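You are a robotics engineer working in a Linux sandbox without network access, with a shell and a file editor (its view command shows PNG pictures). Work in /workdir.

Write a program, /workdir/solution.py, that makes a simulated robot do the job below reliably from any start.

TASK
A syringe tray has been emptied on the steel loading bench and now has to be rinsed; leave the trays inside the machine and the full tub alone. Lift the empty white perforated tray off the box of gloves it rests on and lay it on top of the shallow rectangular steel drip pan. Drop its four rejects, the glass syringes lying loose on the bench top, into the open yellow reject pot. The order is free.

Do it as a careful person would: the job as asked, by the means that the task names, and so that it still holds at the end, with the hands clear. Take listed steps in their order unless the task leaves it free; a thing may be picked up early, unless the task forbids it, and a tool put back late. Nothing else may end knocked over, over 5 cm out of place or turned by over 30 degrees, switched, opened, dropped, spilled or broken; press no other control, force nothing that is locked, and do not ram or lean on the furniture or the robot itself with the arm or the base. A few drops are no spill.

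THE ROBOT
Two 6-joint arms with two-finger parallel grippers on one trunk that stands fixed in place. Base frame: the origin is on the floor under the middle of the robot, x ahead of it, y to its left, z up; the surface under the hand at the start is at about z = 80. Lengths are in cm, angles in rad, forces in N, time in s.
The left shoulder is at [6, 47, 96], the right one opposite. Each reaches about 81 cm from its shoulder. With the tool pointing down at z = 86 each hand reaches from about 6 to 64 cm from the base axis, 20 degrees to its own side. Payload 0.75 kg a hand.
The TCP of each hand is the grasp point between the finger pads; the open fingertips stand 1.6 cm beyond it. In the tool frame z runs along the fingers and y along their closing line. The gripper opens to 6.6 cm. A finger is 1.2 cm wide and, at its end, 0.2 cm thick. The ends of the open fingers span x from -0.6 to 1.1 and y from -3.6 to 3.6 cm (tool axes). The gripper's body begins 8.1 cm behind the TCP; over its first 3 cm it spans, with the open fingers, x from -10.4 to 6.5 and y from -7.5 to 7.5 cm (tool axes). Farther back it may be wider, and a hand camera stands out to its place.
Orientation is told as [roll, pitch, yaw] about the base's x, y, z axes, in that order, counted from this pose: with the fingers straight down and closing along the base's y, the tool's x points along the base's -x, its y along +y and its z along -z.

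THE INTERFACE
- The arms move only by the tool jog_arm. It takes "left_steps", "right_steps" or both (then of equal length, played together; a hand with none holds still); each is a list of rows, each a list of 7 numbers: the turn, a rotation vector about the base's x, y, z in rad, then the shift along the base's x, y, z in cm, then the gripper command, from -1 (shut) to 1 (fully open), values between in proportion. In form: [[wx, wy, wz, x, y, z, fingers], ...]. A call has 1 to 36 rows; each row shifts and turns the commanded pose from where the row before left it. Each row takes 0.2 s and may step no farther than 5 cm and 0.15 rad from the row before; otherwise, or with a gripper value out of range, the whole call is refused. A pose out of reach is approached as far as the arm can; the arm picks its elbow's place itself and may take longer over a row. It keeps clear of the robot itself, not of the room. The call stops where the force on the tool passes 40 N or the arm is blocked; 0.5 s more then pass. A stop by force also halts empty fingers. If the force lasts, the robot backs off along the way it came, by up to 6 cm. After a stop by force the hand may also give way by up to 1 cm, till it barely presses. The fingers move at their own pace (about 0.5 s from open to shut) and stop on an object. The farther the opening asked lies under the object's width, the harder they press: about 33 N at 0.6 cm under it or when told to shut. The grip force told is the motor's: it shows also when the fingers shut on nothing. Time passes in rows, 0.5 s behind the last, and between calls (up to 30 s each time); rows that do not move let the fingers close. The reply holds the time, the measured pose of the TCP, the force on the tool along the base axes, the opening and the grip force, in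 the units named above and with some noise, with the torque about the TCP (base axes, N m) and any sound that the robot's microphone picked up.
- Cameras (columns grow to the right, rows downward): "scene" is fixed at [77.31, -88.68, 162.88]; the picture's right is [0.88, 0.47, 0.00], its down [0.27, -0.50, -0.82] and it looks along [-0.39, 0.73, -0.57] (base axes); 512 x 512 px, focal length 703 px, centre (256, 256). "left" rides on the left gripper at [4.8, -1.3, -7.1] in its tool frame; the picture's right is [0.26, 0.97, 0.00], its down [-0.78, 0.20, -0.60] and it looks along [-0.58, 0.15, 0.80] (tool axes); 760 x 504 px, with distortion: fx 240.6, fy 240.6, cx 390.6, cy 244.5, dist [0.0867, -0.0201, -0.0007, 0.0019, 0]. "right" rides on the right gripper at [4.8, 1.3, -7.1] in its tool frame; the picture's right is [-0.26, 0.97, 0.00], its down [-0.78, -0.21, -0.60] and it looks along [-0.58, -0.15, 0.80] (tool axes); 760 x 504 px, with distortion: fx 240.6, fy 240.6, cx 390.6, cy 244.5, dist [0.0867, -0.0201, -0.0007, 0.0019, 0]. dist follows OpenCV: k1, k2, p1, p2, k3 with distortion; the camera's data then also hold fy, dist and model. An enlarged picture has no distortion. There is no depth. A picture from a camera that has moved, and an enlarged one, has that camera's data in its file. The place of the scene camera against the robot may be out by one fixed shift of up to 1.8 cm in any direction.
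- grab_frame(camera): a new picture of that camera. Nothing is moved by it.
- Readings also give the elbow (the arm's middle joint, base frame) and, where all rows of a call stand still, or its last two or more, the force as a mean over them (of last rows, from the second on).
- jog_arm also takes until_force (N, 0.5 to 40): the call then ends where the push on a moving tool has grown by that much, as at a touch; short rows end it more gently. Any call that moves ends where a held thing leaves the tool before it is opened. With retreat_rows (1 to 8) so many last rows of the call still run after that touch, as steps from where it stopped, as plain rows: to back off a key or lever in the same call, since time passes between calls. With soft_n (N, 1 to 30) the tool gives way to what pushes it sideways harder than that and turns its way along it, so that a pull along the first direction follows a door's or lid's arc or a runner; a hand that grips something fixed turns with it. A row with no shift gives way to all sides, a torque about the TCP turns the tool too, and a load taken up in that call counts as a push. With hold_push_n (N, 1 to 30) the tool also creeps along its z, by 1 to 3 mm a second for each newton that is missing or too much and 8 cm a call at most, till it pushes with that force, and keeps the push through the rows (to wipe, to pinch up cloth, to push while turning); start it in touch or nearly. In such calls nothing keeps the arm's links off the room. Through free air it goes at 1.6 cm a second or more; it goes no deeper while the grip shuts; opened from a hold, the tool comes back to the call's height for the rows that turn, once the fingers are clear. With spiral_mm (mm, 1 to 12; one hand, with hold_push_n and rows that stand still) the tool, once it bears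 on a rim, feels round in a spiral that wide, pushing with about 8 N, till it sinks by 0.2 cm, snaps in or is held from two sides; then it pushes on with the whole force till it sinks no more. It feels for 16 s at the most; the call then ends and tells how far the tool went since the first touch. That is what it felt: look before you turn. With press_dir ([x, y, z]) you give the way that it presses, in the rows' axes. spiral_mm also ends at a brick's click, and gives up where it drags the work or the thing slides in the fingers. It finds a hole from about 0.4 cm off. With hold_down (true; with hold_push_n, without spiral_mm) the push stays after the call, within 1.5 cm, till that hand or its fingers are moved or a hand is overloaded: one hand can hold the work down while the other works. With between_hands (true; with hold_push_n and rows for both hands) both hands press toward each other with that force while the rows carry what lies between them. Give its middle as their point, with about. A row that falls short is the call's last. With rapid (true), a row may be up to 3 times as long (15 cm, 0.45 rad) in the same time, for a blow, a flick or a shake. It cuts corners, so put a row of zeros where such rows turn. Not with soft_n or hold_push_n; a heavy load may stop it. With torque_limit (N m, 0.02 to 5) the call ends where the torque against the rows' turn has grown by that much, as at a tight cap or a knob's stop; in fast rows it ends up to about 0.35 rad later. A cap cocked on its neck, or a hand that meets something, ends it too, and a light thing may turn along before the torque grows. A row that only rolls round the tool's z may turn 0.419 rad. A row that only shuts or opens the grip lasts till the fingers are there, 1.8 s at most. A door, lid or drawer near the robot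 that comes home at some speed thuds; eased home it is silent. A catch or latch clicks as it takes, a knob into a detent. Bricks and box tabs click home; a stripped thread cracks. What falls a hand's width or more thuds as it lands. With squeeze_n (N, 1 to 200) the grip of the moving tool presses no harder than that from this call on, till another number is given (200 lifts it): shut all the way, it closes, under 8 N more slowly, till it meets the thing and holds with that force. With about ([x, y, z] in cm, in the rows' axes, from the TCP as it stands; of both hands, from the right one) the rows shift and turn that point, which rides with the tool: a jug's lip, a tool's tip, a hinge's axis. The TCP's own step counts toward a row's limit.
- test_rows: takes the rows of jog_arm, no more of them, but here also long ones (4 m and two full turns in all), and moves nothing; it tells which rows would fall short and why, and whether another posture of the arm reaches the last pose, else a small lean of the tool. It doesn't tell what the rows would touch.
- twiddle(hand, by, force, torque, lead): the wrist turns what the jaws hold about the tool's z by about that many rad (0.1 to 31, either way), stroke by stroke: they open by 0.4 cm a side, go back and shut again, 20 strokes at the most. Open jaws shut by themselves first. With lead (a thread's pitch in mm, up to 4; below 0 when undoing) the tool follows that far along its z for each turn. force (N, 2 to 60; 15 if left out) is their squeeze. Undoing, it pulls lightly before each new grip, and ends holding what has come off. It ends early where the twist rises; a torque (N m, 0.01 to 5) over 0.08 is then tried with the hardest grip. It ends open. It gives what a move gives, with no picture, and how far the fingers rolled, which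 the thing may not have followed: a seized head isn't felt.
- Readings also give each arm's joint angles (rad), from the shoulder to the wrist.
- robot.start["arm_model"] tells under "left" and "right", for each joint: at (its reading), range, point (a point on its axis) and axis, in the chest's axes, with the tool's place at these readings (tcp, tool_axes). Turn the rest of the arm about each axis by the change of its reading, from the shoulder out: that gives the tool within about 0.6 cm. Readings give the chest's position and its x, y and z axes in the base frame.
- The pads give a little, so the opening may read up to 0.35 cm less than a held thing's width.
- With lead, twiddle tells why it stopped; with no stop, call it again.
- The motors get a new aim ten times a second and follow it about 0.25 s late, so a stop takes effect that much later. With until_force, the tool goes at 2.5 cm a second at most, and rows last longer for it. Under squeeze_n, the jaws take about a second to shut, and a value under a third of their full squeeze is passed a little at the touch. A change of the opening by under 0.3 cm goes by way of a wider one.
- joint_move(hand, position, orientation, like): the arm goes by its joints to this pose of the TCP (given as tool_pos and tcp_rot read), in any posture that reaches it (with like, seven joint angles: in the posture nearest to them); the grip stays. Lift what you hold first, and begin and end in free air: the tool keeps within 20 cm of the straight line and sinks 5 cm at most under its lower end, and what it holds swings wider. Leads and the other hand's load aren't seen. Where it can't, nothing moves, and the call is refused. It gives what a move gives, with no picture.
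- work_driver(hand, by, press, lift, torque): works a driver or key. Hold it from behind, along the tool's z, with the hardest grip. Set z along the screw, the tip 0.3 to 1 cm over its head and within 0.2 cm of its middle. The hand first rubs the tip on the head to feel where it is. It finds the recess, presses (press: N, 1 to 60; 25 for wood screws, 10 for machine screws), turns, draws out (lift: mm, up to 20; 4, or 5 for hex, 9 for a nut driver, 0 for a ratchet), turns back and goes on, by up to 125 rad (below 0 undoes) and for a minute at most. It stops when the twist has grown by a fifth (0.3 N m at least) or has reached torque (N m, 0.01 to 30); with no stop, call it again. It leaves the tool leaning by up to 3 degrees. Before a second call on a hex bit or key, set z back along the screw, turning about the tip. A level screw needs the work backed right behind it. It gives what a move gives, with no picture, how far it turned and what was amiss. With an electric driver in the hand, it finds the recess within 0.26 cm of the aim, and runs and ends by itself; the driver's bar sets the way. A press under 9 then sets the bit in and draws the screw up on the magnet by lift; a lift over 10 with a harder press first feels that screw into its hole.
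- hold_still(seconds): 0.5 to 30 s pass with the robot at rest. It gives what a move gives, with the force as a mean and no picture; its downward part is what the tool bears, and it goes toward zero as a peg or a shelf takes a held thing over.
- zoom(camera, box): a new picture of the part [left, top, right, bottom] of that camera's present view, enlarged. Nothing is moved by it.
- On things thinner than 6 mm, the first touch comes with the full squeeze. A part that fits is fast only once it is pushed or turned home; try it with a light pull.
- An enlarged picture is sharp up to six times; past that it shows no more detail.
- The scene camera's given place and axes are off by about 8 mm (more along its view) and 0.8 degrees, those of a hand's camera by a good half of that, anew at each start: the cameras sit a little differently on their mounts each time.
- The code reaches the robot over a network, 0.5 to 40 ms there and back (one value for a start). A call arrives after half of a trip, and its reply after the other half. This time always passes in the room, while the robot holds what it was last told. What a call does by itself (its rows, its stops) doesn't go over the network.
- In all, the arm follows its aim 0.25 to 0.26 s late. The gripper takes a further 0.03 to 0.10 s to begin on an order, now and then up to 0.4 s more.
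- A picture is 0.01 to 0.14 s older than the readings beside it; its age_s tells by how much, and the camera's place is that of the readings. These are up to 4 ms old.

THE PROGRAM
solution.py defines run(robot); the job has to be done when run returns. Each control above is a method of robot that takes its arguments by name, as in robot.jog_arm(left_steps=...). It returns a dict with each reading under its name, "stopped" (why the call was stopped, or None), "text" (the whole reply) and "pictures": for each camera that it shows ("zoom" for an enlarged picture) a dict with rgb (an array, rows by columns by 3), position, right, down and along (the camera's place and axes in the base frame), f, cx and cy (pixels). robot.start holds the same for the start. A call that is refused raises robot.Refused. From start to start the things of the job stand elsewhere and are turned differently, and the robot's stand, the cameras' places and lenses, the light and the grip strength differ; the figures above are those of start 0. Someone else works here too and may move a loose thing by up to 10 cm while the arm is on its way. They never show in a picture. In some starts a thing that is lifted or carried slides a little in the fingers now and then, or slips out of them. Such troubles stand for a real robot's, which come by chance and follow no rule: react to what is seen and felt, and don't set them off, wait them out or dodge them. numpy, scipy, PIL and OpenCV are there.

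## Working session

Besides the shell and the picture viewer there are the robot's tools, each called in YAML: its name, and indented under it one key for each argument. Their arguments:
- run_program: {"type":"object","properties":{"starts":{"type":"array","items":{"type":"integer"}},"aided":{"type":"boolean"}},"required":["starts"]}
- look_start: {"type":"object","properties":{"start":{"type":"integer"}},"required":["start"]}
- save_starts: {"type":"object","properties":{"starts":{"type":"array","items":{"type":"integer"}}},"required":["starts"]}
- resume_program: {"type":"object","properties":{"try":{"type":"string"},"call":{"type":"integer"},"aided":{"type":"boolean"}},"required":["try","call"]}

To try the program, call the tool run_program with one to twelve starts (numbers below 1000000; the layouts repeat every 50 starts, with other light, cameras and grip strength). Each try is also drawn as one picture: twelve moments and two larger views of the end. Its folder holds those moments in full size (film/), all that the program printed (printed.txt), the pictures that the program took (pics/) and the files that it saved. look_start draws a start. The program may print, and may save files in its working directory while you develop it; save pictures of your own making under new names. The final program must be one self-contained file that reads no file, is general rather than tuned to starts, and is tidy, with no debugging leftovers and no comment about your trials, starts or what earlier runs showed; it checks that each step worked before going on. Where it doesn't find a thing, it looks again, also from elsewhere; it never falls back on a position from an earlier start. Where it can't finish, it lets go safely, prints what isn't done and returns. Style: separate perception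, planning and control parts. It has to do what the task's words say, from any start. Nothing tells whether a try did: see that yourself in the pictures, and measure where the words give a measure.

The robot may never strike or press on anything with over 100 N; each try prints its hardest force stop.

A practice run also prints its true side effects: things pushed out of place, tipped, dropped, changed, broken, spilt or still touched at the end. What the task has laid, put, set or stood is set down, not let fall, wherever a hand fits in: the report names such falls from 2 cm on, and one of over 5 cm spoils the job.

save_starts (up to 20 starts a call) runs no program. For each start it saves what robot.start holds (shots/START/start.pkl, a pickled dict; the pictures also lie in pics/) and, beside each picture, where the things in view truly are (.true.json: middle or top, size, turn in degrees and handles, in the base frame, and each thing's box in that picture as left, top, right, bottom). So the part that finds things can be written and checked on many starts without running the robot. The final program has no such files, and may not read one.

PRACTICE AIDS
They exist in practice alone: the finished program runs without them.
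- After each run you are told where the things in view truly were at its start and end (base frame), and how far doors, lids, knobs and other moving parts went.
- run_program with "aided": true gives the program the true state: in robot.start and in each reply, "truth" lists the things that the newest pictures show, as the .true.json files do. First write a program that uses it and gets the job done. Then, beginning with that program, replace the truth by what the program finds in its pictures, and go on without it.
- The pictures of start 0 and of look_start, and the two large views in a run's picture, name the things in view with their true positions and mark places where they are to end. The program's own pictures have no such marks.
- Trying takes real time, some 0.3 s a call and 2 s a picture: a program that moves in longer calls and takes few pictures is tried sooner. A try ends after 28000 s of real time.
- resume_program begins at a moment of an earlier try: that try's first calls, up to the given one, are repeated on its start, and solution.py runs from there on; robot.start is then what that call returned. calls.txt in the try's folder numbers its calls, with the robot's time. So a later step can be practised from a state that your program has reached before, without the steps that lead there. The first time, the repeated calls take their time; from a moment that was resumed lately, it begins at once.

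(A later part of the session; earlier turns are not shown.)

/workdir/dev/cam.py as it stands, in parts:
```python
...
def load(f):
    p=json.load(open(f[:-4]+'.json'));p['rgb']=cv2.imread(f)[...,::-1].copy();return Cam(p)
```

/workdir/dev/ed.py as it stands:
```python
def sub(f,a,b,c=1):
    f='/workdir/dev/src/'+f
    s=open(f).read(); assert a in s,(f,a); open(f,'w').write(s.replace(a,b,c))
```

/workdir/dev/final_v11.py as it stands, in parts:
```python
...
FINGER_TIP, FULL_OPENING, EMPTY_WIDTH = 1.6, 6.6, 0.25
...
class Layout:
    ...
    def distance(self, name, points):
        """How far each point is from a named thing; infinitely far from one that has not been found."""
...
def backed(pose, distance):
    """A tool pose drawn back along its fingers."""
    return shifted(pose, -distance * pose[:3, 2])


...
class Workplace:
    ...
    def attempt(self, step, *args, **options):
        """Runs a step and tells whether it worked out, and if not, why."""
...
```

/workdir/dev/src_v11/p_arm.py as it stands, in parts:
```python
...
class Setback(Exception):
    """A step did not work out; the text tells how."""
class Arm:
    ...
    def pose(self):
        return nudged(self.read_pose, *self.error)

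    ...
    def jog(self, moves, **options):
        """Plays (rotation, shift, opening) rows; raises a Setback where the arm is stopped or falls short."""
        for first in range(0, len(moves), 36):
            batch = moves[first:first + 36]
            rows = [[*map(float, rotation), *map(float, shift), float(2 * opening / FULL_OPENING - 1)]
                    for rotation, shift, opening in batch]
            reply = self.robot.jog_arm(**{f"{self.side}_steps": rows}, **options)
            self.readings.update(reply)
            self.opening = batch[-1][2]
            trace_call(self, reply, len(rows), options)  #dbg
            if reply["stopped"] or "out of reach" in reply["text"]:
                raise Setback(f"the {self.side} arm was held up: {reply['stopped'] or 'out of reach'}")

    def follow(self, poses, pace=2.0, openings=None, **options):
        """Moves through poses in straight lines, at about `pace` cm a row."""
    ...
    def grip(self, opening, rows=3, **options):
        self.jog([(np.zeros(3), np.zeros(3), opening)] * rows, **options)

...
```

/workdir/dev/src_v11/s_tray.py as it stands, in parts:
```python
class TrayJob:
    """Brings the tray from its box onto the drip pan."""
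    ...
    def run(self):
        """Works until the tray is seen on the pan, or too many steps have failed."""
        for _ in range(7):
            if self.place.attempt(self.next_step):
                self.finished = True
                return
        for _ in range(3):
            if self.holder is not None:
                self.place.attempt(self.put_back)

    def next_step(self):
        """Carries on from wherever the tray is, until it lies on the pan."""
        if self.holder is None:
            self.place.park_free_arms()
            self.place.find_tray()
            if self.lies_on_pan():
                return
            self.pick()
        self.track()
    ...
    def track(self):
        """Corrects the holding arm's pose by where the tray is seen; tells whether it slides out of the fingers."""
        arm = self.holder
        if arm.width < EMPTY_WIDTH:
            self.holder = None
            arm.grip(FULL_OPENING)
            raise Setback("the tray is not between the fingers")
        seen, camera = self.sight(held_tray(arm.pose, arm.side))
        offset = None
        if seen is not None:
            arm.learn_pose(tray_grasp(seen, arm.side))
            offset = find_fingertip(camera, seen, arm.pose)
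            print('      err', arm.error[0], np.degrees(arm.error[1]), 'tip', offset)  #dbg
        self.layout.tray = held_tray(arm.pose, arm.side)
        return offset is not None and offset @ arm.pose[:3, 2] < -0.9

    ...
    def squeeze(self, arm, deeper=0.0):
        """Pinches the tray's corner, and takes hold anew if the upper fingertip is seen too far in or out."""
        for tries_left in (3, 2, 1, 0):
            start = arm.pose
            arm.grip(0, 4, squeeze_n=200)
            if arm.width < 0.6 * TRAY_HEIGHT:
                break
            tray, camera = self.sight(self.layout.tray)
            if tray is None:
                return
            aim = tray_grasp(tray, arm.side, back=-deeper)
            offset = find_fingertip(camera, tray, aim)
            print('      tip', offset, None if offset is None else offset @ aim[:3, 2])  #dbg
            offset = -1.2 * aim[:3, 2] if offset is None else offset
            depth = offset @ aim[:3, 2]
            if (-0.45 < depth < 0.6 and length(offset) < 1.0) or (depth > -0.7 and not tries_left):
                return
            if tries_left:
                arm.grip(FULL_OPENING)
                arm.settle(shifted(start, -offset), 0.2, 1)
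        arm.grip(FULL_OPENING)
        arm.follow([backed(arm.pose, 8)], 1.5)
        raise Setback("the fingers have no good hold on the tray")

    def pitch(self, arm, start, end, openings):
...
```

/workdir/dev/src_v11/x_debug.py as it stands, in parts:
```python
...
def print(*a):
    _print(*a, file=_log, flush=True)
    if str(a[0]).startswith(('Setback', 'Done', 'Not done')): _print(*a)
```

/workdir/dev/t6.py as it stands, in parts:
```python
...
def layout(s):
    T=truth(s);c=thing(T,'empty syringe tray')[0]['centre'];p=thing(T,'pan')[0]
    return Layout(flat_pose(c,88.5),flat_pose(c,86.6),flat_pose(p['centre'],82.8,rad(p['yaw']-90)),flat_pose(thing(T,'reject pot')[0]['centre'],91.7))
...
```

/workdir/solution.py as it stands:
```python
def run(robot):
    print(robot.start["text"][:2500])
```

```bash
cd /workdir; cp dev/final_v11.py solution.py; cat runs/029_start3015/printed.txt | tail -5; python3 - <<'E'
import pickle
s=pickle.load(open('shots/0/start.pkl','rb'))
for j in s['arm_model']['left']['joints'] if isinstance(s['arm_model']['left'],dict) and 'joints' in s['arm_model']['left'] else [s['arm_model']['left']]:
    print(j)
E
cat runs/028_start3015/pics/159_zoom.json | head -30; ls dev/src; sed -n 560,760p solution.py
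```

```text
right_joint angles: [-0.304, -0.375, 0.0, 2.175, 0.042, 0.529, -0.042]
right_elbow: [0.83, -45.27, 126.24]
right joints allow a turn about the tool's z of: [2.967, -2.967]
chest position: [-0.0, -0.0, 96.0]
chest axes: [[1.0, 0.0, 0.0], [0.0, 1.0, 0.0], [0.0, 0.0, 1.0]]
{'at': [1.05383, 0.34523, 0.0, 0.88052, 0.0007, 1.92719, 1.05313], 'range': [[-3.05433, 3.05433], [-1.81514, 1.22173], [0.0, 0.0], [0.03491, 3.10669], [-3.05433, 3.05433], [-1.8326, 2.19911], [-3.05433, 3.05433]], 'point': [[6.0, 47.0, -4.81], [6.0, 47.0, 0.0], [6.0, 47.0, 0.0], [13.79, 33.3, 26.22], [23.09, 16.94, 32.98], [27.74, 8.76, 36.37], [27.67, 8.86, 25.89]], 'axis': [[0.0, 0.0, -1.0], [0.8694, 0.4942, 0.0], [0.0, 0.0, 0.0], [0.8694, 0.4942, 0.0], [-0.465, 0.8181, -0.3384], [0.8695, 0.494, -0.0007], [0.0062, -0.0095, 0.9999]], 'slides': [False, False, False, False, False, False, False], 'tcp': [27.62, 8.95, 16.39], 'tool_axes': [[-1.0, 0.0002, 0.0054], [0.0002, 1.0, 0.0095], [-0.0054, 0.0095, -0.9999]]}
{"position": [95.56, 61.07, 178.37], "right": [-0.6818, 0.7315, 0.0], "down": [0.4988, 0.4649, -0.7315], "along": [-0.5351, -0.4988, -0.6818], "f": 1406.7, "cx": 296.0, "cy": 2.0, "age_s": 0.046}a_geom.py
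b_cam.py
c_tray.py
d_syringe.py
e_pot.py
f_pan.py
k_kin.py
l_room.py
m_plan.py
n_trayplan.py
p_arm.py
q_place.py
r_syringes.py
s_tray.py
x_debug.py

    def around(level, offset):
        col, row = np.round((offset + border) * scale).astype(int)
        return level[row:row + len(level) - 2 * border * scale, col:col + level.shape[1] - 2 * border * scale]

    best = (-np.inf,)
    for yaw in np.arange(0, np.pi, np.pi / 45):
        sides = []
        for points, normals in zip(*[part @ turn(yaw * UP)[:2, :2].T for part in pan_sides(8)]):
            steps = [np.maximum(around(levels[1], p + 0.8 * n), around(levels[2], p + 1.2 * n))
                     - around(levels[0], p - 0.3 * n) for p, n in zip(points, normals)]
            sides.append(np.nan_to_num(np.clip(steps, -0.2, 0.4)).mean(axis=0))
        score = np.mean(sides, axis=0)
        row, col = np.unravel_index(np.argmax(score), score.shape)
        if score[row, col] > best[0]:
            middle = centre[:2] + np.array([col, row]) / scale - half
            best = score[row, col], flat_pose(middle, BENCH_Z + PAN_HEIGHT, yaw)
    return best


class RimView(PlanView):
    """A plan view at the height of the pan's rim that tells how well a place (x, y, yaw) fits the edges in it."""

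    def __init__(self, camera, rim):
        super().__init__(camera, rim, 14, 10)
        self.edges = []
        for axis, sigmas in ((1, (0.8, 4)), (0, (4, 0.8))):
            level = cv2.GaussianBlur(np.log(self.grey + 20), (0, 0), sigmas[0], sigmaY=sigmas[1])
            slope = np.abs(np.gradient(level, axis=axis)) * self.scale
            self.edges.append((self.blur(np.minimum(slope, 0.8) / 0.8, 0.12) * self.seen).astype(np.float32))

    def support(self, place):
        """How much of each side of the rim shows an edge."""
        sides = pan_sides(24)[0] @ turn(place[2] * UP)[:2, :2].T + place[:2]
        return np.array([self.read(self.edges[number % 2], side).mean() for number, side in enumerate(sides)])

    def best_within(self, shift, yaw):
        shifts, yaws = np.arange(-shift, shift + 0.1, 0.25), np.arange(-yaw, yaw + 0.01, 0.03)
        return max(np.array(list(itertools.product(shifts, shifts, yaws))), key=lambda place: self.support(place).sum())


def find_pan(camera):
    """Pose of the pan's rim (y along its length); None unless three sides show."""
    contrast, rough = search_pan(camera, WORK_CENTRE, WORK_HALF - 8)
    if contrast < 0.18:
        return None
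    view = RimView(camera, rough)
    place = climb(lambda place: view.support(place).sum(), view.best_within(1.5, 0.09), [0.15, 0.15, 0.015])
    support = view.support(place)
    return rough @ flat_pose(place[:2], 0, place[2]) if np.sort(support)[1] > 0.3 and support.mean() > 0.45 else None


def pan_shows(camera, pan):
    """Whether the rim shows at a known pose wherever it is in sight, on a long and a short side at least."""
    view = RimView(camera, pan)
    support, in_sight = view.support(view.best_within(0.25, 0)), camera.sees(rim_points(pan)).mean()
    return min(support[::2].max(), support[1::2].max()) > 0.15 and support.mean() > 0.63 * in_sight


# --------------------------------------------------------------------------- planning

class Kinematics:
    """Closed-form kinematics of one arm, elbow up, with its sizes taken from the arm model."""

    STRAIGHT = np.array([[0.0, 0.0, 1.0], [0.0, 1.0, 0.0], [-1.0, 0.0, 0.0]])
    JOINTS = [0, 1, 3, 4, 5, 6]
    LEAST_FOLD = 0.55

    def __init__(self, model, chest):
        points, tcp = np.array(model["point"], float), np.array(model["tcp"], float)
        self.shoulder = chest + points[1]
        upper_arm, forearm = points[3] - points[1], points[5] - points[3]
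        self.upper_arm, self.forearm, self.hand = length(upper_arm), length(forearm), length(tcp - points[5])
        ahead = np.cross(model["axis"][1], UP)
        self.crank = np.arctan2(upper_arm @ ahead, upper_arm[2]) - model["at"][1]
        mirror = np.sign(model["axis"][0][2])
        self.signs = np.array([mirror, 1, 1, mirror, 1, mirror])
        self.limits = np.array(model["range"], float)[self.JOINTS]
        self.limits[2, 0] = max(self.limits[2, 0], self.crank + self.LEAST_FOLD)

    def frames(self, joints):
        """Elbow point, wrist point and tool pose."""
        waist, lift, elbow, twist, bend, roll = joints * self.signs
        plane = turn(waist * UP)
        elbow_at = self.shoulder + plane @ turn([0, lift + self.crank, 0]) @ (self.upper_arm * UP)
        forearm = plane @ turn([0, lift + elbow - np.pi / 2, 0]) @ turn([twist, 0, 0])
        wrist_at = elbow_at + self.forearm * forearm[:, 0]
        axes = forearm @ turn([0, bend, 0]) @ turn([roll, 0, 0]) @ self.STRAIGHT
        return elbow_at, wrist_at, make_pose(wrist_at + self.hand * axes[:, 2], axes)

    def pose(self, joints):
        return self.frames(joints)[2]

    def postures(self, pose):
        """The joint angles that give a tool pose, with the wrist bent either way; stops not heeded."""
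        wrist = pose[:3, 3] - self.hand * pose[:3, 2] - self.shoulder
        span, a, b = length(wrist), self.upper_arm, self.forearm
        if not abs(a - b) + 5 < span < a + b:
            return []
        waist = azimuth_of(wrist)
        lean = np.arccos(wrist[2] / span) - np.arccos((a * a + span * span - b * b) / (2 * a * span))
        fold = np.arccos((span * span - a * a - b * b) / (2 * a * b))
        rest = (turn(waist * UP) @ turn([0, lean + fold - np.pi / 2, 0])).T @ pose[:3, :3] @ self.STRAIGHT.T
        bend = np.arccos(np.clip(rest[0, 0], -1, 1))
        twist, roll = np.arctan2(rest[1, 0], -rest[2, 0]), np.arctan2(rest[0, 1], rest[0, 2])
        return [np.r_[waist, lean - self.crank, fold + self.crank, wrist_joints] * self.signs
                for wrist_joints in ([twist, bend, roll], [wrap(twist + np.pi), -bend, wrap(roll + np.pi)])]

    def slack(self, joints):
        """How far the nearest joint is from its stop."""
        return min((joints - self.limits[:, 0]).min(), (self.limits[:, 1] - joints).min())

    def solve(self, pose, like, slack=0.0):
        """The posture for a pose with the wrist bent as in `like`; None if the joints do not allow it."""
        options = self.postures(pose)
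        joints = options[int(like[4] < 0)] if options else None
        return joints if options and self.slack(joints) >= slack else None

    def trace(self, poses, like, slack=0.0):
        """Postures along a chain of nearby poses; None if one is out of reach or the wrist would whirl."""
        chain = []
        for pose in poses:
            joints = self.solve(pose, like, slack)
            if joints is None or (chain and np.abs(joints - chain[-1]).max() > 1.0):
                return None
            chain.append(joints)
        return chain


def block_points(x, y, z):
    """Points over the faces of a block given by three ranges."""
    ticks = [np.linspace(low, high, int((high - low) / 1.5) + 2) for low, high in (x, y, z)]
    grid = np.stack(np.meshgrid(*ticks), -1).reshape(-1, 3)
    return grid[np.any([np.isin(grid[:, i], ticks[i][[0, -1]]) for i in range(3)], axis=0)]


def finger_points(opening):
    """Points over both fingers, in the tool frame; a finger widens and thickens from its tip."""
    points = []
    for back in np.arange(0, 9.7, 0.8):
        share = min(back / 7.3, 1)
        for x in np.linspace(-0.3 - share, 0.75 + 2.35 * share, 3):
            points += [[x, side * (opening / 2 + thickness), FINGER_TIP - back]
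                       for side in (-1, 1) for thickness in (0, 0.2 + 2.2 * share)]
    return np.array(points)


GRIPPER_BODY = np.vstack([block_points((-2, 2.5), (-7.5, 7.5), (-11.2, -8.1)),
                          block_points((-3, 3), (-3, 3), (-16, -11.2)),
                          block_points((-10.4, -6), (-2.2, 2.2), (-14, -9)),
                          block_points((4, 6.5), (-2.5, 2.5), (-9, -6.8))])
TRAY_BODY = block_points(TRAY_HALF[0] * np.array([-1, 1]), TRAY_HALF[1] * np.array([-1, 1]), (-TRAY_HEIGHT, 0))
SYRINGE_BODY = block_points(SYRINGE_LENGTH / 2 * np.array([-1, 1]), (-0.4, 0.4), (-0.4, 0.4))


def balls(points, radius):
    return np.c_[points, np.full(len(points), radius)]


def tray_balls(tray):
    """Balls that cover the tray."""
    return np.zeros((0, 4)) if tray is None else balls(transform(tray, TRAY_BODY[TRAY_BODY[:, 2] == 0] - UP), 1.8)


def arm_balls(kinematics, joints, shift=np.zeros(3)):
    """Balls that cover an arm, which lies at a shift from where its joints put it."""
    elbow, wrist, tool = kinematics.frames(joints)
    corners = [kinematics.shoulder, elbow, wrist, transform(tool, -12 * UP)]
    links = np.linspace(corners[:-1], corners[1:], 12).reshape(-1, 3)
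    hand = transform(tool, np.vstack([GRIPPER_BODY, finger_points(TRAY_HEIGHT)]))
    return np.vstack([balls(links + shift, 5), balls(hand + shift, 1.8)])


def block_distance(points, top, half, height):
    """Signed distance from points to a block, given the pose of its top face."""
    local = np.abs(transform(inverse(top), points) + height / 2 * UP) - np.r_[half, height / 2]
    return length(np.maximum(local, 0)) + np.minimum(local.max(axis=1), 0)


class Layout:
    """Where the things stand, each as the pose of its top face, and how near something comes to them."""

    def __init__(self, tray=None, box=None, pan=None, pot=None):
        self.tray, self.box, self.pan, self.pot = tray, box, pan, pot

    def distance(self, name, points):
        """How far each point is from a named thing; infinitely far from one that has not been found."""
        if name == "bench":
            return points[:, 2] - BENCH_Z
        if name == "stand":
            return length(np.maximum(points[:, ::2] - STAND_EDGE, 0))
        top = getattr(self, name.split()[0])
        if top is None:
            return np.full(len(points), np.inf)
        if name in ("pot", "pot wall"):
            local = transform(inverse(top), points)
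            outside = length(local[:, :2]) - POT_RADIUS
            if name == "pot wall":
                outside = np.abs(outside + 0.3) - 0.3
            return np.hypot(np.maximum(outside, 0), np.maximum(local[:, 2], 0))
        sizes = {"tray": (TRAY_HALF, TRAY_HEIGHT), "box": (BOX_HALF, BOX_HEIGHT), "pan": (PAN_HALF, PAN_HEIGHT)}
```

```bash
cd /workdir; cat > solution.py <<'E'
def run(robot):
    print(robot.start.get("stopped"), [k for k in robot.start])
    print(robot.start["text"][:1500])
E
```

```text
(no output)
```

resume_program:
  try: "028_start3015"
  call: 140

```text
start 3015: the program ran to its end; ended at 239 s after 0 calls; force stops 0; side effects: none; picture: runs/030_start3015/film.png
truly, at the start (base frame, cm): empty syringe tray middle [52.0, 18.0, 87.5], turned -90.0 degrees; steel drip pan middle [47.2, -1.9, 81.4], turned 69.0 degrees; sound sample syringe middle [25.9, -8.0, 80.5], turned -90.0 degrees; reject pot middle [27.2, 8.6, 85.9], turned 103.0 degrees; sound sample syringe middle [25.9, -13.0, 80.5], turned -90.0 degrees; sound sample syringe middle [25.9, -18.0, 80.5], turned -90.0 degrees; cracked sample syringe middle [25.9, -23.0, 80.5], turned -90.0 degrees; tip cap middle [22.5, -23.0, 80.4], turned -90.0 degrees; tip cap middle [22.5, -18.0, 80.4], turned -90.0 degrees; tip cap middle [22.5, -13.0, 80.4], turned -90.0 degrees; tip cap middle [22.5, -8.0, 80.4], turned -90.0 degrees; box of nitrile gloves middle [52.0, 18.0, 83.3], turned 0.0 degrees
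truly, at the end (base frame, cm): empty syringe tray middle [52.3, 17.9, 87.5], turned -89.0 degrees; steel drip pan middle [47.2, -1.9, 81.4], turned 69.0 degrees; sound sample syringe middle [29.4, 8.5, 81.4], turned -13.0 degrees; reject pot middle [27.2, 8.7, 85.9], turned 103.0 degrees; sound sample syringe middle [27.6, 9.5, 81.7], turned -20.0 degrees; sound sample syringe middle [27.7, 9.2, 80.9], turned -21.0 degrees; cracked sample syringe middle [28.5, 8.4, 80.9], turned 153.0 degrees; box of nitrile gloves middle [52.0, 18.0, 83.3], turned 0.0 degrees; sponge middle [51.0, 45.0, 81.6]; tip cap middle [28.6, 5.2, 80.8], turned -13.0 degrees; tip cap middle [26.4, 6.3, 81.5], turned -20.0 degrees; tare button middle [69.4, 34.2, 81.9], slid to -0.0 (shut 0.0, open 0.2); tip cap middle [26.5, 6.1, 80.8], turned -21.0 degrees; felt marker middle [76.5, 16.6, 80.8], turned 8.0 degrees; magnifying glass middle [51.5, 64.5, 80.9], turned -85.0 degrees; marker cap middle [77.2, 11.3, 80.8], turned 8.0 degrees
truly, parts that move: left bench drawer slides from 0 (shut) to 340 (open) mm: 0 at the start, 0 to 0 on the way, 0 at the end; tare button slides from 0 (shut) to 2 (open) mm: -0 at the start, -0 to -0 on the way, -0 at the end
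None ['stopped', 'text', 'clock', 'left_tool_pos', 'left_tcp_rot', 'left_wrist_force', 'left_mean force', 'left_ft_torque', 'left_gripper_width', 'left_grasp_force', 'left_joint angles', 'left_elbow', 'left hand out of reach, approached as far as the arm can', 'right_tool_pos', 'right_tcp_rot', 'right_wrist_force', 'right_mean force', 'right_ft_torque', 'right_gripper_width', 'right_grasp_force', 'right_joint angles', 'right_elbow', "left joints allow a turn about the tool's z of", 'chest position', 'chest axes', 'pictures', 'arm_model']
clock: 239.2
left_tool_pos: [42.89, 27.82, 88.79]
left_tcp_rot: [-1.442, -0.054, 0.688]
left_wrist_force: [-1.2, -0.7, 3.5]
left_mean force: [-0.68, -0.26, 1.34]
left_ft_torque: [0.25, 0.2, 0.06]
left_gripper_width: 6.59
left_grasp_force: 0.1
left_joint angles: [0.162, 0.436, 0.0, 2.487, -0.745, -1.279, 1.663]
left_elbow: [24.05, 44.0, 120.87]
left hand out of reach, approached as far as the arm can: row 1 (row 1: the arm can't take that pose from this posture; short by 0.0 cm and 0.052 rad)
right_tool_pos: [31.9, -9.95, 102.25]
right_tcp_rot: [-0.002, 0.096, 0.002]
right_wrist_force: [-2.3, -3.6, 0.3]
right_mean force: [-2.91, -3.57, 0.39]
right_ft_torque: [-0.08, 0.07, -0.04]
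right_gripper_width: 6.56
right_grasp_force: 0.0
right_joint angles: [0.927, 0.368, 0.0, 1.194, 0.077, 1.639, 0.929]
right_elbow: [15.67, -33.72, 121.55]
left joints allow a turn about the tool's z of: [4.712, -1.396]
chest position: [-0.0, -0.0, 96.0]
chest axes: [[1.0, 0.0, 0.0], [0.0, 1.0, 0.0], [0.0, 0.0, 1.0]]
```

resume_program:
  try: "028_start3015"
  call: 142

```text
start 3015: the program ran to its end; ended at 253 s after 0 calls; force stops 0; side effects: none; picture: runs/031_start3015/film.png
truly, at the start (base frame, cm): empty syringe tray middle [52.0, 18.0, 87.5], turned -90.0 degrees; steel drip pan middle [47.2, -1.9, 81.4], turned 69.0 degrees; sound sample syringe middle [25.9, -8.0, 80.5], turned -90.0 degrees; reject pot middle [27.2, 8.6, 85.9], turned 103.0 degrees; sound sample syringe middle [25.9, -13.0, 80.5], turned -90.0 degrees; sound sample syringe middle [25.9, -18.0, 80.5], turned -90.0 degrees; cracked sample syringe middle [25.9, -23.0, 80.5], turned -90.0 degrees; tip cap middle [22.5, -23.0, 80.4], turned -90.0 degrees; tip cap middle [22.5, -18.0, 80.4], turned -90.0 degrees; tip cap middle [22.5, -13.0, 80.4], turned -90.0 degrees; tip cap middle [22.5, -8.0, 80.4], turned -90.0 degrees; box of nitrile gloves middle [52.0, 18.0, 83.3], turned 0.0 degrees
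truly, at the end (base frame, cm): empty syringe tray middle [54.0, 20.2, 87.5], turned -104.0 degrees; steel drip pan middle [47.2, -1.9, 81.4], turned 69.0 degrees; reject pot middle [27.2, 8.7, 85.9], turned 103.0 degrees; glass syringe middle [76.6, -51.6, 85.4], turned -90.0 degrees; glass syringe middle [75.5, -44.5, 85.4], turned -90.0 degrees; glass syringe middle [76.6, -47.5, 85.4], turned -90.0 degrees; glass syringe middle [75.5, -42.5, 85.4], turned -90.0 degrees; glass syringe middle [76.6, -43.5, 85.4], turned -90.0 degrees; sponge middle [51.0, 45.0, 81.6]; glass syringe middle [75.5, -40.5, 85.4], turned -90.0 degrees; glass syringe middle [75.5, -38.5, 85.4], turned -90.0 degrees; glass syringe middle [78.9, -45.5, 85.4], turned -90.0 degrees; glass syringe middle [76.6, -39.5, 85.4], turned -90.0 degrees; glass syringe middle [77.8, -40.5, 85.4], turned -90.0 degrees; glass syringe middle [75.5, -36.4, 85.4], turned -90.0 degrees; glass syringe middle [76.6, -37.4, 85.4], turned -90.0 degrees
truly, parts that move: tare button slides from 0 (shut) to 2 (open) mm: -0 at the start, -0 to -0 on the way, -0 at the end
None ['stopped', 'text', 'clock', 'left_tool_pos', 'left_tcp_rot', 'left_wrist_force', 'left_ft_torque', 'left_gripper_width', 'left_grasp_force', 'left_joint angles', 'left_elbow', 'right_tool_pos', 'right_tcp_rot', 'right_wrist_force', 'right_ft_torque', 'right_gripper_width', 'right_grasp_force', 'right_joint angles', 'right_elbow', "left joints allow a turn about the tool's z of", 'chest position', 'chest axes', 'pictures', 'arm_model']
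clock: 253.2
left_tool_pos: [46.92, 59.79, 121.51]
left_tcp_rot: [3.098, -1.335, -2.812]
left_wrist_force: [3.3, 0.8, -8.9]
left_ft_torque: [0.18, -0.29, -0.07]
left_gripper_width: 6.58
left_grasp_force: 0.0
left_joint angles: [-0.318, -0.363, 0.0, 2.248, -0.059, -0.55, 0.047]
left_elbow: [1.14, 45.56, 126.43]
right_tool_pos: [42.57, -58.06, 105.58]
right_tcp_rot: [0.017, -0.817, -0.298]
right_wrist_force: [9.7, -1.6, 0.3]
right_ft_torque: [0.05, 0.21, 0.01]
right_gripper_width: 6.57
right_grasp_force: 0.1
right_joint angles: [-0.305, -0.379, 0.0, 2.18, 0.042, 0.527, -0.042]
right_elbow: [0.73, -45.17, 126.24]
left joints allow a turn about the tool's z of: [3.142, -2.967]
chest position: [-0.0, -0.0, 96.0]
chest axes: [[1.0, 0.0, 0.0], [0.0, 1.0, 0.0], [0.0, 0.0, 1.0]]
```

```bash
cd /workdir; cp dev/final_v11.py solution.py; cat dev/src/n_trayplan.py; cat dev/build.sh; grep -n "def backed" -A4 solution.py
```

```text
def tray_grasp(tray, side, dip=0.0, back=0.0, up=0.0):
    """Tool pose that pinches the tray's near corner on a hand's own side, or one back and up from it."""
    sign = 1 if side == "left" else -1
    corner = np.r_[TRAY_HALF * [-1, sign], 0]
    inward = -corner / length(corner)
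    place = corner + (PINCH_DEPTH - FINGER_TIP - back) * inward + (up - TRAY_HEIGHT / 2) * UP
    return tray @ make_pose(place, tool_axes(azimuth_of(inward), dip, -sign * np.pi / 2))


def held_tray(tool, side):
    """Pose of the tray that a hand holds by its corner."""
    return tool @ inverse(tray_grasp(np.eye(4), side))


def rests_at(tray, height):
    """Whether the tray lies level on something of that height."""
    return tilt_of(tray) < 0.035 and abs(tray[2, 3] - TRAY_HEIGHT - height) < 0.4


def comfortable(chain):
    """Whether postures keep well away from a stretched elbow and a straight wrist."""
    return chain is not None and all(joints[2] > 1.1 and joints[4] < -0.25 for joints in chain)


def laying_poses(pan, side, rest):
    """Tool poses that lay the tray at rest: far edge on the pan's rim, near edge let down, fingers drawn out."""
    flat = tray_grasp(rest, side)
    inward = heading(azimuth_of(flat[:3, 2]))
    across = np.cross(UP, inward)
    rim = rim_points(pan)
    under = np.all(np.abs(transform(inverse(rest), rim)[:, :2]) < TRAY_HALF - TRAY_FLANGE + 0.3, axis=1)
    touch = turned_about(flat, rim[np.argmax(rim @ inward + 100 * under)], LAYING_TILT * across)
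    # The tray's corner rides down on the lower finger, which pitches about it as the grip opens.
    corner = transform(flat, [0, 0, FINGER_TIP - PINCH_DEPTH]) - TRAY_HEIGHT / 2 * UP
    release = turned_about(shifted(flat, (FULL_OPENING - TRAY_HEIGHT) / 2 * UP), corner, RELEASE_DIP * across)
    release = shifted(release, -0.2 * UP)
    return touch, release, shifted(release, -8 * inward)


def pinch_poses(tray, side, dip):
    """Tool poses to view the tray, to stand before its corner and to have the corner between the fingers."""
    return [tray_grasp(tray, side, dip, back, up) for back, up in PINCH_STEPS]


def scoop_poses(tray, side, pan):
    """The same for a tray that lies low, where the lower finger has to come in along the bench."""
    _, release, clear = laying_poses(pan, side, tray)
    return tray_grasp(tray, side, RELEASE_DIP, *PINCH_STEPS[0]), clear, release


def plan_pinch(kinematics, layout, side):
    """The cost, the tray's pose as held, the poses and whether they scoop, for taking the resting tray; or None."""
    options = []
    for tray in (layout.tray, layout.tray @ flat_pose([0, 0], 0, np.pi)):
        ways = [(abs(more), pinch_poses(tray, side, PINCH_DIP + more), False) for more in np.radians([0, -12, 10])]
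        for effort, poses, scoop in ways + [(2, scoop_poses(tray, side, layout.pan), True)]:
            chain = kinematics.trace([*poses, tray_grasp(shifted(tray, 15 * UP), side)], WRIST_UP, 0.02)
            if chain is None:
                continue
            fingers = np.vstack([transform(pose, finger_points(FULL_OPENING)) for pose in poses])
            room = min(layout.arm_clearance(kinematics, joints, ("stand", "pot", "pan", "box")) for joints in chain)
            height = min(layout.arm_clearance(kinematics, joints, ["bench"]) for joints in chain)
            if (min(room, height) > 1 and layout.clearance(fingers, ("pot", "pan", "box")) > 0.3
                    and layout.clearance(fingers, ["bench"]) > -0.3):
                options.append((effort + max(0, 4 - room) + 3 * (not comfortable(chain)), tray, poses, scoop))
    return min(options, key=lambda option: option[0], default=None)


def plan_laying(kinematics, layout, side, finger_gap=FINGER_GAP):
    """The cost and the resting pose of the best way for an arm to lay the tray on the pan; None if it has none."""
    names, options = ("pot", "box", "stand"), []
    for yaw, offset in itertools.product(np.radians(np.arange(-60, 61, 4)), (0, 0.8, 1.6)):
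        rest = flat_pose(layout.pan[:3, 3], layout.pan[2, 3] + TRAY_HEIGHT, yaw)
        rest = shifted(rest, -offset * tray_grasp(rest, side)[:3, 2])
        touch, release, clear = laying_poses(layout.pan, side, rest)
        chain = kinematics.trace([shifted(touch, 10 * UP), touch, release, clear], WRIST_UP, 0.03)
        gap = layout.clearance(transform(release, finger_points(FULL_OPENING)), ("pan", "box"))
        if chain is None or gap < 0.5:
            continue
        outline = transform(rest, TRAY_BODY)
        room = min(layout.arm_clearance(kinematics, joints, names) for joints in chain[1:])
        margin = layout.clearance(outline, ("pot", "box"))
        cramp = max(max(0, 0.35 + joints[4]) + max(0, joints[2] - 2.5) for joints in chain)
        # The tubs stand behind the pan, so the less the tray juts out that way the better.
        jut = outline[:, 0].max() - layout.pan[0, 3] - TRAY_HALF[0]
        skew = abs(wrap(yaw - azimuth_of(layout.pan[:3, 0]), np.pi / 2))
        if room > 1 and margin > 0.2:
            options.append((0.5 * offset + 0.25 * jut + skew + max(0, 4 - room) + max(0, 2 - margin)
                            + 2 * max(0, finger_gap - gap) + 5 * cramp, rest))
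    return min(options, key=lambda option: option[0], default=None)


def plan_tray_pick(arms, layout, penalties):
    """The side that is to take the resting tray, so that it or the other can lay it, and its pinch; or None."""
    pinches = {side: plan_pinch(kinematics, layout, side) for side, kinematics in arms.items()}
    layings = {side: plan_laying(kinematics, layout, side) for side, kinematics in arms.items()}
    options = [(pinches[a][0] + penalties[a] + layings[b][0] + (a != b), a)
               for a in arms for b in arms if pinches[a] and layings[b]]
    return (min(options)[1], *pinches[min(options)[1]][1:]) if options else None


def aside_poses(kinematics, side, pan, camera):
    """Poses to hold the tray in, those first that leave a camera the freest view of the pan and around it."""
    area, options = np.vstack([rim_points(pan @ np.diag([size, size, 1, 1])) for size in (0.5, 1, 1.6)]), []
    for x, y, higher in itertools.product((46, 54), range(-36, 37, 9), (2, 12)):
        tray = flat_pose([x, y], HANDOVER_Z + higher)
        chain = kinematics.trace([tray_grasp(tray, side)], WRIST_UP, 0.05)
        if comfortable(chain):
            openness = camera.behind(np.vstack([tray_balls(tray), arm_balls(kinematics, chain[0])])).sees(area).mean()
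            options.append((0.002 * length(tray[:3, 3] - pan[:3, 3]) - openness, tray))
    return [tray for _, tray in sorted(options, key=lambda option: option[0])]


#!/bin/bash
cd /workdir/dev
if [ "$1" = final ]; then cat src/[a-w]_*.py | grep -v '#dbg$' > ../solution.py; else cat src/[a-x]_*.py $1 > ../solution.py; fi
python3 -c "import ast;ast.parse(open('/workdir/solution.py').read())" && wc -l ../solution.py
800:def backed(pose, distance):
801-    """A tool pose drawn back along its fingers."""
802-    return shifted(pose, -distance * pose[:3, 2])
803-
804-
```

```bash
cd /workdir/dev; cat > /tmp/e1.py <<'E'
from ed import sub
sub('p_arm.py', '''            if reply["stopped"] or "out of reach" in reply["text"]:
''', '''            if reply["stopped"] or ("out of reach" in reply["text"] and np.any(np.array(rows)[:, :6])):
''')
sub('s_tray.py', '''                self.finished = True
                return
        for _ in range(3):
            if self.holder is not None:
                self.place.attempt(self.put_back)
''', '''                self.finished = True
                return
            self.place.attempt(self.draw_out)
        for _ in range(3):
            if self.holder is not None and not self.place.attempt(self.put_back):
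                self.place.attempt(self.draw_out)

    def draw_out(self):
        """Opens fingers that are around the tray without holding it, and takes them straight back."""
        for arm in self.place.arms.values():
            if arm is not self.holder and self.layout.distance("tray", arm.pose[None, :3, 3])[0] < 2:
                arm.grip(FULL_OPENING)
                arm.follow([backed(arm.pose, 8)], 1.5)
''')
sub('s_tray.py', '''        arm.grip(FULL_OPENING)
        arm.follow([backed(arm.pose, 8)], 1.5)
        raise Setback("the fingers have no good hold on the tray")
''', '''        raise Setback("the fingers have no good hold on the tray")
''')
E
PYTHONPATH=. python3 /tmp/e1.py; ./build.sh final; diff ../solution.py final_v11.py; grep -n "PINCH_STEPS =\|PINCH_DEPTH =\|FINGER_TIP =\|PINCH_DEPTH,\|FINGER_TIP," ../solution.py | head; cat ed.py
```

```text
1690 ../solution.py
1064c1064
<             if reply["stopped"] or ("out of reach" in reply["text"] and np.any(np.array(rows)[:, :6])):
---
>             if reply["stopped"] or "out of reach" in reply["text"]:
1445d1444
<             self.place.attempt(self.draw_out)
1447,1455c1446,1447
<             if self.holder is not None and not self.place.attempt(self.put_back):
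<                 self.place.attempt(self.draw_out)
< 
<     def draw_out(self):
<         """Opens fingers that are around the tray without holding it, and takes them straight back."""
<         for arm in self.place.arms.values():
<             if arm is not self.holder and self.layout.distance("tray", arm.pose[None, :3, 3])[0] < 2:
<                 arm.grip(FULL_OPENING)
<                 arm.follow([backed(arm.pose, 8)], 1.5)
---
>             if self.holder is not None:
>                 self.place.attempt(self.put_back)
1546a1539,1540
>         arm.grip(FULL_OPENING)
>         arm.follow([backed(arm.pose, 8)], 1.5)
34:FINGER_TIP, FULL_OPENING, EMPTY_WIDTH = 1.6, 6.6, 0.25
45:PINCH_DEPTH, PINCH_DIP = 4.9, np.radians(12)
46:PINCH_STEPS = (8, 8.5), (7.5, 0), (0, 0)
def sub(f,a,b,c=1):
    f='/workdir/dev/src/'+f
    s=open(f).read(); assert a in s,(f,a); open(f,'w').write(s.replace(a,b,c))
```

```bash
cd /workdir; sed -n 1,75p solution.py; sed -n '/^3016/p' /dev/null; tail -75 runs/028_start3016/calls.txt | tr '\n' ';'
```

```text
"""Drops the loose syringes into the reject pot and moves the empty tray from the glove box onto the drip pan.

Perception finds the things in the pictures, planning works out grasps and routes from where they are, and control
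moves the arms and checks each step. Lengths are in cm and angles in rad. A pose is a 4 x 4 matrix in the base frame.
"""
import copy
import itertools

import cv2
import numpy as np
from scipy.optimize import least_squares, minimize
from scipy.spatial import cKDTree
from scipy.spatial.transform import Rotation

# The bench, the stretch of it that is worked on, and the (x, z) of the edge of the robot's stand.
BENCH_Z = 80.0
WORK_CENTRE, WORK_HALF = np.array([48.0, 0.0]), np.array([32.0, 48.0])
STAND_EDGE = np.array([17.0, 83.5])

# Sizes of the things.
BOX_HALF, BOX_HEIGHT = np.array([10.75, 6.1]), 6.6
PAN_HALF, PAN_HEIGHT = np.array([8.5, 10.0]), 2.8
POT_RADIUS, POT_FOOT_RADIUS, POT_HEIGHT = 5.4, 4.35, 11.7
TRAY_HALF, TRAY_FLANGE, TRAY_HEIGHT = np.array([10.6, 12.0]), np.array([1.17, 1.75]), 1.9
HOLE_GRID, HOLE_PITCH, HOLE_RADIUS = np.array([16, 20]), np.array([1.16, 1.01]), 0.5
SYRINGE_LENGTH, BARREL_WIDTH, SYRINGE_Z = 7.6, 0.67, BENCH_Z + 0.45
REJECTS = 4
ALL_THINGS = ("bench", "stand", "pot", "pan", "box", "tray")
BESIDE_TRAY = ALL_THINGS[:-1]

# The robot. FRAME_DOUBT is how far two cameras may disagree on where a thing stands.
UP = np.array([0.0, 0.0, 1.0])
TOOL_DOWN = np.diag([-1.0, 1.0, -1.0])
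FINGER_TIP, FULL_OPENING, EMPTY_WIDTH = 1.6, 6.6, 0.25
WRIST_DOWN, WRIST_UP = np.eye(6)[4], -np.eye(6)[4]
PARKED = np.array([-0.3, -0.4, 2.2, 0.0, 0.0, 0.0])
FRAME_DOUBT = 6.0

# Handling a syringe. A grasp style is the hand's flip, pitch, lean and swivel against the barrel.
HOVER, HOVER_OPENING, DROP_OPENING = 6.0, 5.6, 2.2
GRASP_STYLES = list(itertools.product((0, np.pi), np.radians([0, -15, 15, -30, 30]),
                                      np.radians([0, -8, 8, -16, 16]), np.radians([0, -15, 15])))

# Handling the tray. The pinch steps lead up to its corner, as (back, up); FINGER_GAP is kept from the pan's wall.
PINCH_DEPTH, PINCH_DIP = 4.9, np.radians(12)
PINCH_STEPS = (8, 8.5), (7.5, 0), (0, 0)
HANDOVER_XY, HANDOVER_Z = np.array([50.0, 0.0]), BENCH_Z + 24
LAYING_TILT, RELEASE_DIP, FINGER_GAP = np.radians(11), np.radians(26), 2.2


# --------------------------------------------------------------------------- geometry

def turn(vector):
    return Rotation.from_rotvec(np.asarray(vector, float)).as_matrix()


def turn_vector(matrix):
    return Rotation.from_matrix(matrix).as_rotvec()


def make_pose(position, axes=np.eye(3)):
    pose = np.eye(4)
    pose[:3, :3], pose[:3, 3] = axes, position
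    return pose


def flat_pose(xy, z, yaw=0.0):
    return make_pose([xy[0], xy[1], z], turn(yaw * UP))


def shifted(pose, shift):
    return make_pose(pose[:3, 3] + shift, pose[:3, :3])


def turned_about(pose, point, vector):
113 178.0 s jog_arm;114 178.9 s jog_arm;115 180.4 s jog_arm;116 182.2 s jog_arm;117 187.8 s jog_arm;118 187.8 s grab_frame;119 187.8 s grab_frame;120 195.2 s jog_arm;121 195.2 s grab_frame;122 195.9 s zoom;123 196.3 s grab_frame;124 197.7 s grab_frame;125 205.2 s jog_arm;126 205.2 s grab_frame;127 205.2 s grab_frame;128 207.1 s grab_frame;129 210.0 s joint_move;130 217.8 s jog_arm;131 217.8 s zoom;132 218.3 s grab_frame;133 218.4 s grab_frame;134 220.9 s jog_arm;135 221.8 s jog_arm;136 223.3 s jog_arm;137 224.8 s jog_arm;138 226.6 s jog_arm;139 226.6 s zoom;140 230.1 s jog_arm;141 230.1 s zoom;142 232.1 s jog_arm;143 232.1 s zoom;144 236.5 s jog_arm;145 236.5 s zoom;146 242.3 s jog_arm;147 244.2 s joint_move;148 250.8 s jog_arm;149 250.8 s zoom;150 251.2 s grab_frame;151 251.4 s grab_frame;152 253.9 s jog_arm;153 255.4 s jog_arm;154 256.9 s jog_arm;155 258.8 s jog_arm;156 258.8 s zoom;157 260.8 s jog_arm;158 262.7 s jog_arm;159 269.0 s jog_arm;160 269.0 s zoom;161 271.1 s jog_arm;162 271.1 s zoom;163 271.6 s grab_frame;164 273.7 s jog_arm;165 273.8 s zoom;166 274.2 s grab_frame;167 276.2 s zoom;168 280.0 s jog_arm;169 280.0 s zoom;170 280.3 s grab_frame;171 280.4 s grab_frame;172 282.8 s jog_arm;173 282.8 s zoom;174 284.4 s jog_arm;175 284.4 s zoom;176 285.7 s jog_arm;177 285.7 s zoom;178 288.1 s jog_arm;179 290.2 s jog_arm;180 292.1 s jog_arm;181 293.6 s jog_arm;182 293.6 s zoom;183 297.4 s jog_arm;184 298.9 s jog_arm;185 305.6 s jog_arm;186 305.6 s grab_frame;187 306.2 s zoom;
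```

View /workdir/runs/028_start3016/film.png

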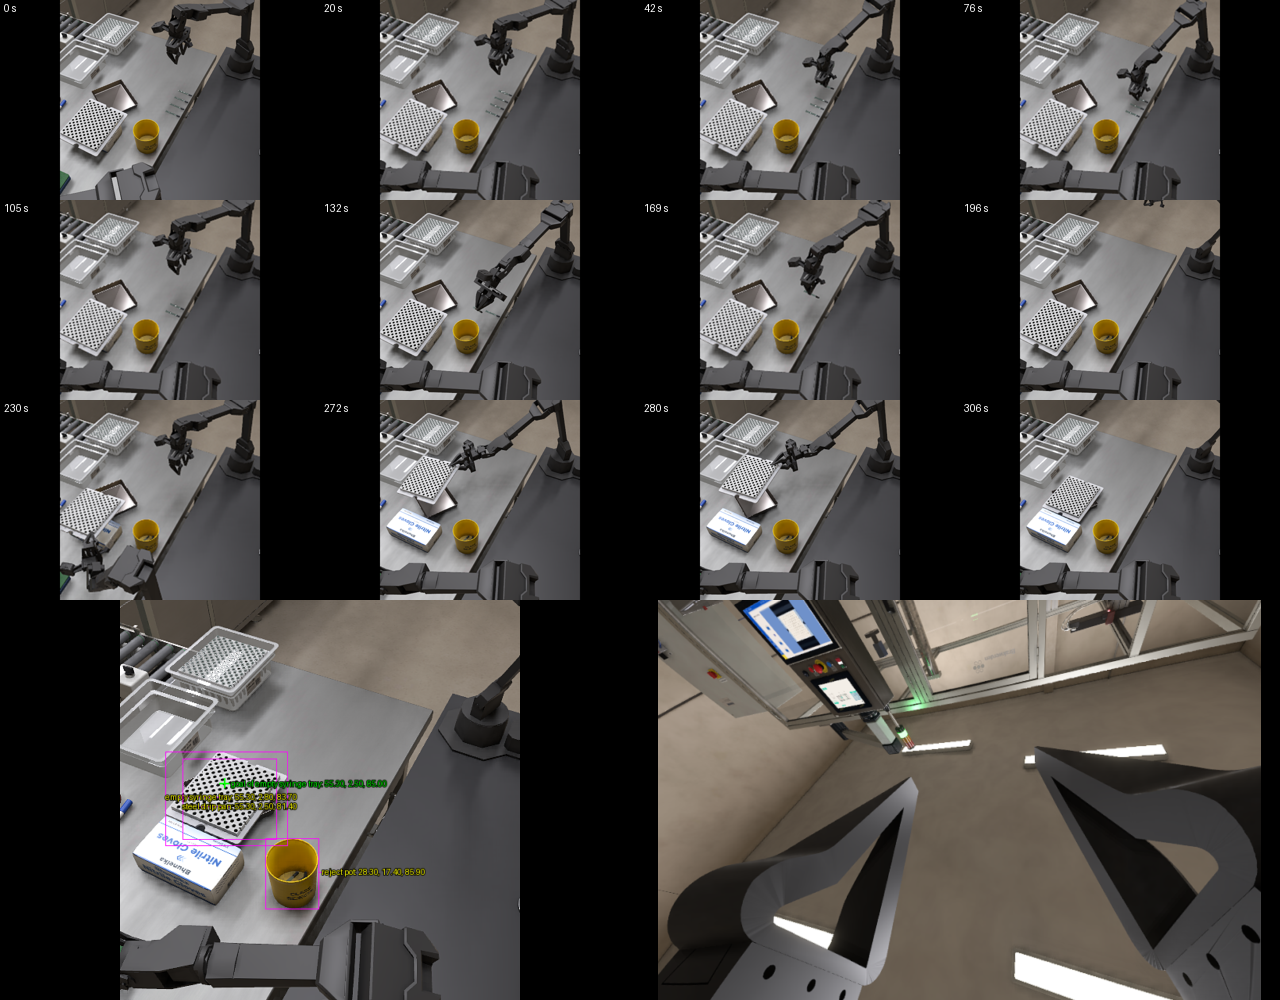

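```bash
cd /workdir/dev; cp ../solution.py final_v12.py; rm -rf src_v12; cp -r src src_v12; cat > inj_out.py <<'E'


_sq, _seen = TrayJob.squeeze, set()
def _squeeze(self, arm, deeper=0.0):
    if arm.side not in _seen:
        _seen.add(arm.side)
        arm.grip(0, 4, squeeze_n=200)
        raise Setback("injected failure with the fingers shut on the tray")
    return _sq(self, arm, deeper)
TrayJob.squeeze = _squeeze
E
cat final_v12.py inj_out.py > ../solution.py
```

```text
(no output)
```

run_program:
  starts: [3015,3019,3020]

```text
start 3015: the program ran to its end; ended at 394 s after 230 calls; force stops 0; side effects: none; picture: runs/032_start3015/film.png
truly, at the start (base frame, cm): empty syringe tray middle [52.0, 18.0, 87.5], turned -90.0 degrees; steel drip pan middle [47.2, -1.9, 81.4], turned 69.0 degrees; sound sample syringe middle [25.9, -8.0, 80.5], turned -90.0 degrees; reject pot middle [27.2, 8.6, 85.9], turned 103.0 degrees; sound sample syringe middle [25.9, -13.0, 80.5], turned -90.0 degrees; sound sample syringe middle [25.9, -18.0, 80.5], turned -90.0 degrees; cracked sample syringe middle [25.9, -23.0, 80.5], turned -90.0 degrees; tip cap middle [22.5, -23.0, 80.4], turned -90.0 degrees; tip cap middle [22.5, -18.0, 80.4], turned -90.0 degrees; tip cap middle [22.5, -13.0, 80.4], turned -90.0 degrees; tip cap middle [22.5, -8.0, 80.4], turned -90.0 degrees; box of nitrile gloves middle [52.0, 18.0, 83.3], turned 0.0 degrees
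truly, at the end (base frame, cm): empty syringe tray middle [46.5, -2.7, 83.7], turned -91.0 degrees; steel drip pan middle [47.2, -1.9, 81.4], turned 69.0 degrees; reject pot middle [27.2, 8.6, 85.9], turned 103.0 degrees; magnifying glass middle [51.5, 64.5, 80.9], turned -85.0 degrees
truly, parts that move: left bench drawer slides from 0 (shut) to 340 (open) mm: 0 at the start, 0 to 0 on the way, 0 at the end; tare button slides from 0 (shut) to 2 (open) mm: -0 at the start, -0 to -0 on the way, -0 at the end; right bench drawer slides from 0 (shut) to 340 (open) mm: 0 at the start, 0 to 0 on the way, 0 at the end
Setback: injected failure with the fingers shut on the tray
Setback: injected failure with the fingers shut on the tray
Setback: things have been moved
Done.

start 3019: the program ran to its end; ended at 301 s after 186 calls; force stops 0; side effects: none; picture: runs/032_start3019/film.png
truly, at the start (base frame, cm): empty syringe tray middle [52.0, 23.0, 87.5], turned -90.0 degrees; steel drip pan middle [51.3, -6.6, 81.4], turned -99.0 degrees; sound sample syringe middle [25.9, -3.0, 80.5], turned -90.0 degrees; reject pot middle [26.4, 17.7, 85.9], turned -173.0 degrees; sound sample syringe middle [25.9, -8.0, 80.5], turned -90.0 degrees; sound sample syringe middle [25.9, -13.0, 80.5], turned -90.0 degrees; cracked sample syringe middle [25.9, -18.0, 80.5], turned -90.0 degrees; tip cap middle [22.5, -13.0, 80.4], turned -90.0 degrees; tip cap middle [22.5, -8.0, 80.4], turned -90.0 degrees; tip cap middle [22.5, -18.0, 80.4], turned -90.0 degrees; tip cap middle [22.5, -3.0, 80.4], turned -90.0 degrees; box of nitrile gloves middle [52.0, 23.0, 83.3], turned 0.0 degrees
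truly, at the end (base frame, cm): empty syringe tray middle [51.1, -7.5, 83.7], turned -79.0 degrees; steel drip pan middle [51.3, -6.6, 81.4], turned -99.0 degrees; reject pot middle [26.5, 17.8, 85.9], turned -172.0 degrees; sponge middle [51.0, 50.0, 81.6]; magnifying glass middle [51.5, 69.5, 80.9], turned -85.0 degrees
truly, parts that move: left bench drawer slides from 0 (shut) to 340 (open) mm: 0 at the start, 0 to 0 on the way, 0 at the end; right bench drawer slides from 0 (shut) to 340 (open) mm: 0 at the start, 0 to 0 on the way, 0 at the end; tare button slides from 0 (shut) to 2 (open) mm: -0 at the start, -0 to -0 on the way, -0 at the end
Setback: injected failure with the fingers shut on the tray
Setback: injected failure with the fingers shut on the tray
Done.

start 3020: the program ran to its end; ended at 348 s after 206 calls; force stops 0; side effects: none; picture: runs/032_start3020/film.png
truly, at the start (base frame, cm): empty syringe tray middle [52.0, 23.0, 87.5], turned -90.0 degrees; steel drip pan middle [49.8, 0.0, 81.4], turned -91.0 degrees; sound sample syringe middle [25.9, -3.0, 80.5], turned -90.0 degrees; reject pot middle [27.2, 12.5, 85.9], turned 43.0 degrees; sound sample syringe middle [25.9, -8.0, 80.5], turned -90.0 degrees; sound sample syringe middle [25.9, -13.0, 80.5], turned -90.0 degrees; cracked sample syringe middle [25.9, -18.0, 80.5], turned -90.0 degrees; tip cap middle [22.5, -13.0, 80.4], turned -90.0 degrees; tip cap middle [22.5, -8.0, 80.4], turned -90.0 degrees; tip cap middle [22.5, -18.0, 80.4], turned -90.0 degrees; tip cap middle [22.5, -3.0, 80.4], turned -90.0 degrees; box of nitrile gloves middle [52.0, 23.0, 83.3], turned 0.0 degrees
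truly, at the end (base frame, cm): empty syringe tray middle [49.2, -0.7, 83.7], turned -102.0 degrees; steel drip pan middle [49.8, 0.0, 81.4], turned -91.0 degrees; sound sample syringe middle [25.2, 11.9, 81.7], turned 27.0 degrees; reject pot middle [27.3, 12.6, 85.9], turned 43.0 degrees; cracked sample syringe middle [25.2, 12.9, 80.9], turned -178.0 degrees; sponge middle [51.0, 50.0, 81.6]
truly, parts that move: left bench drawer slides from 0 (shut) to 340 (open) mm: 0 at the start, 0 to 0 on the way, 0 at the end; right bench drawer slides from 0 (shut) to 340 (open) mm: 0 at the start, 0 to 0 on the way, 0 at the end; tare button slides from 0 (shut) to 2 (open) mm: -0 at the start, -0 to -0 on the way, -0 at the end
Setback: injected failure with the fingers shut on the tray
Setback: injected failure with the fingers shut on the tray
Done.
```

```bash
cd /workdir/dev; ./build.sh final; diff ../solution.py final_v12.py && echo same; python3 unused.py; awk 'length>120' ../solution.py | wc -l
```

```text
1690 ../solution.py
same
never loaded: ['_']
undefined: set()
no docstring: ['__init__', '__init__', '__init__', '__init__', '__init__', '__init__', '__init__']
0
```

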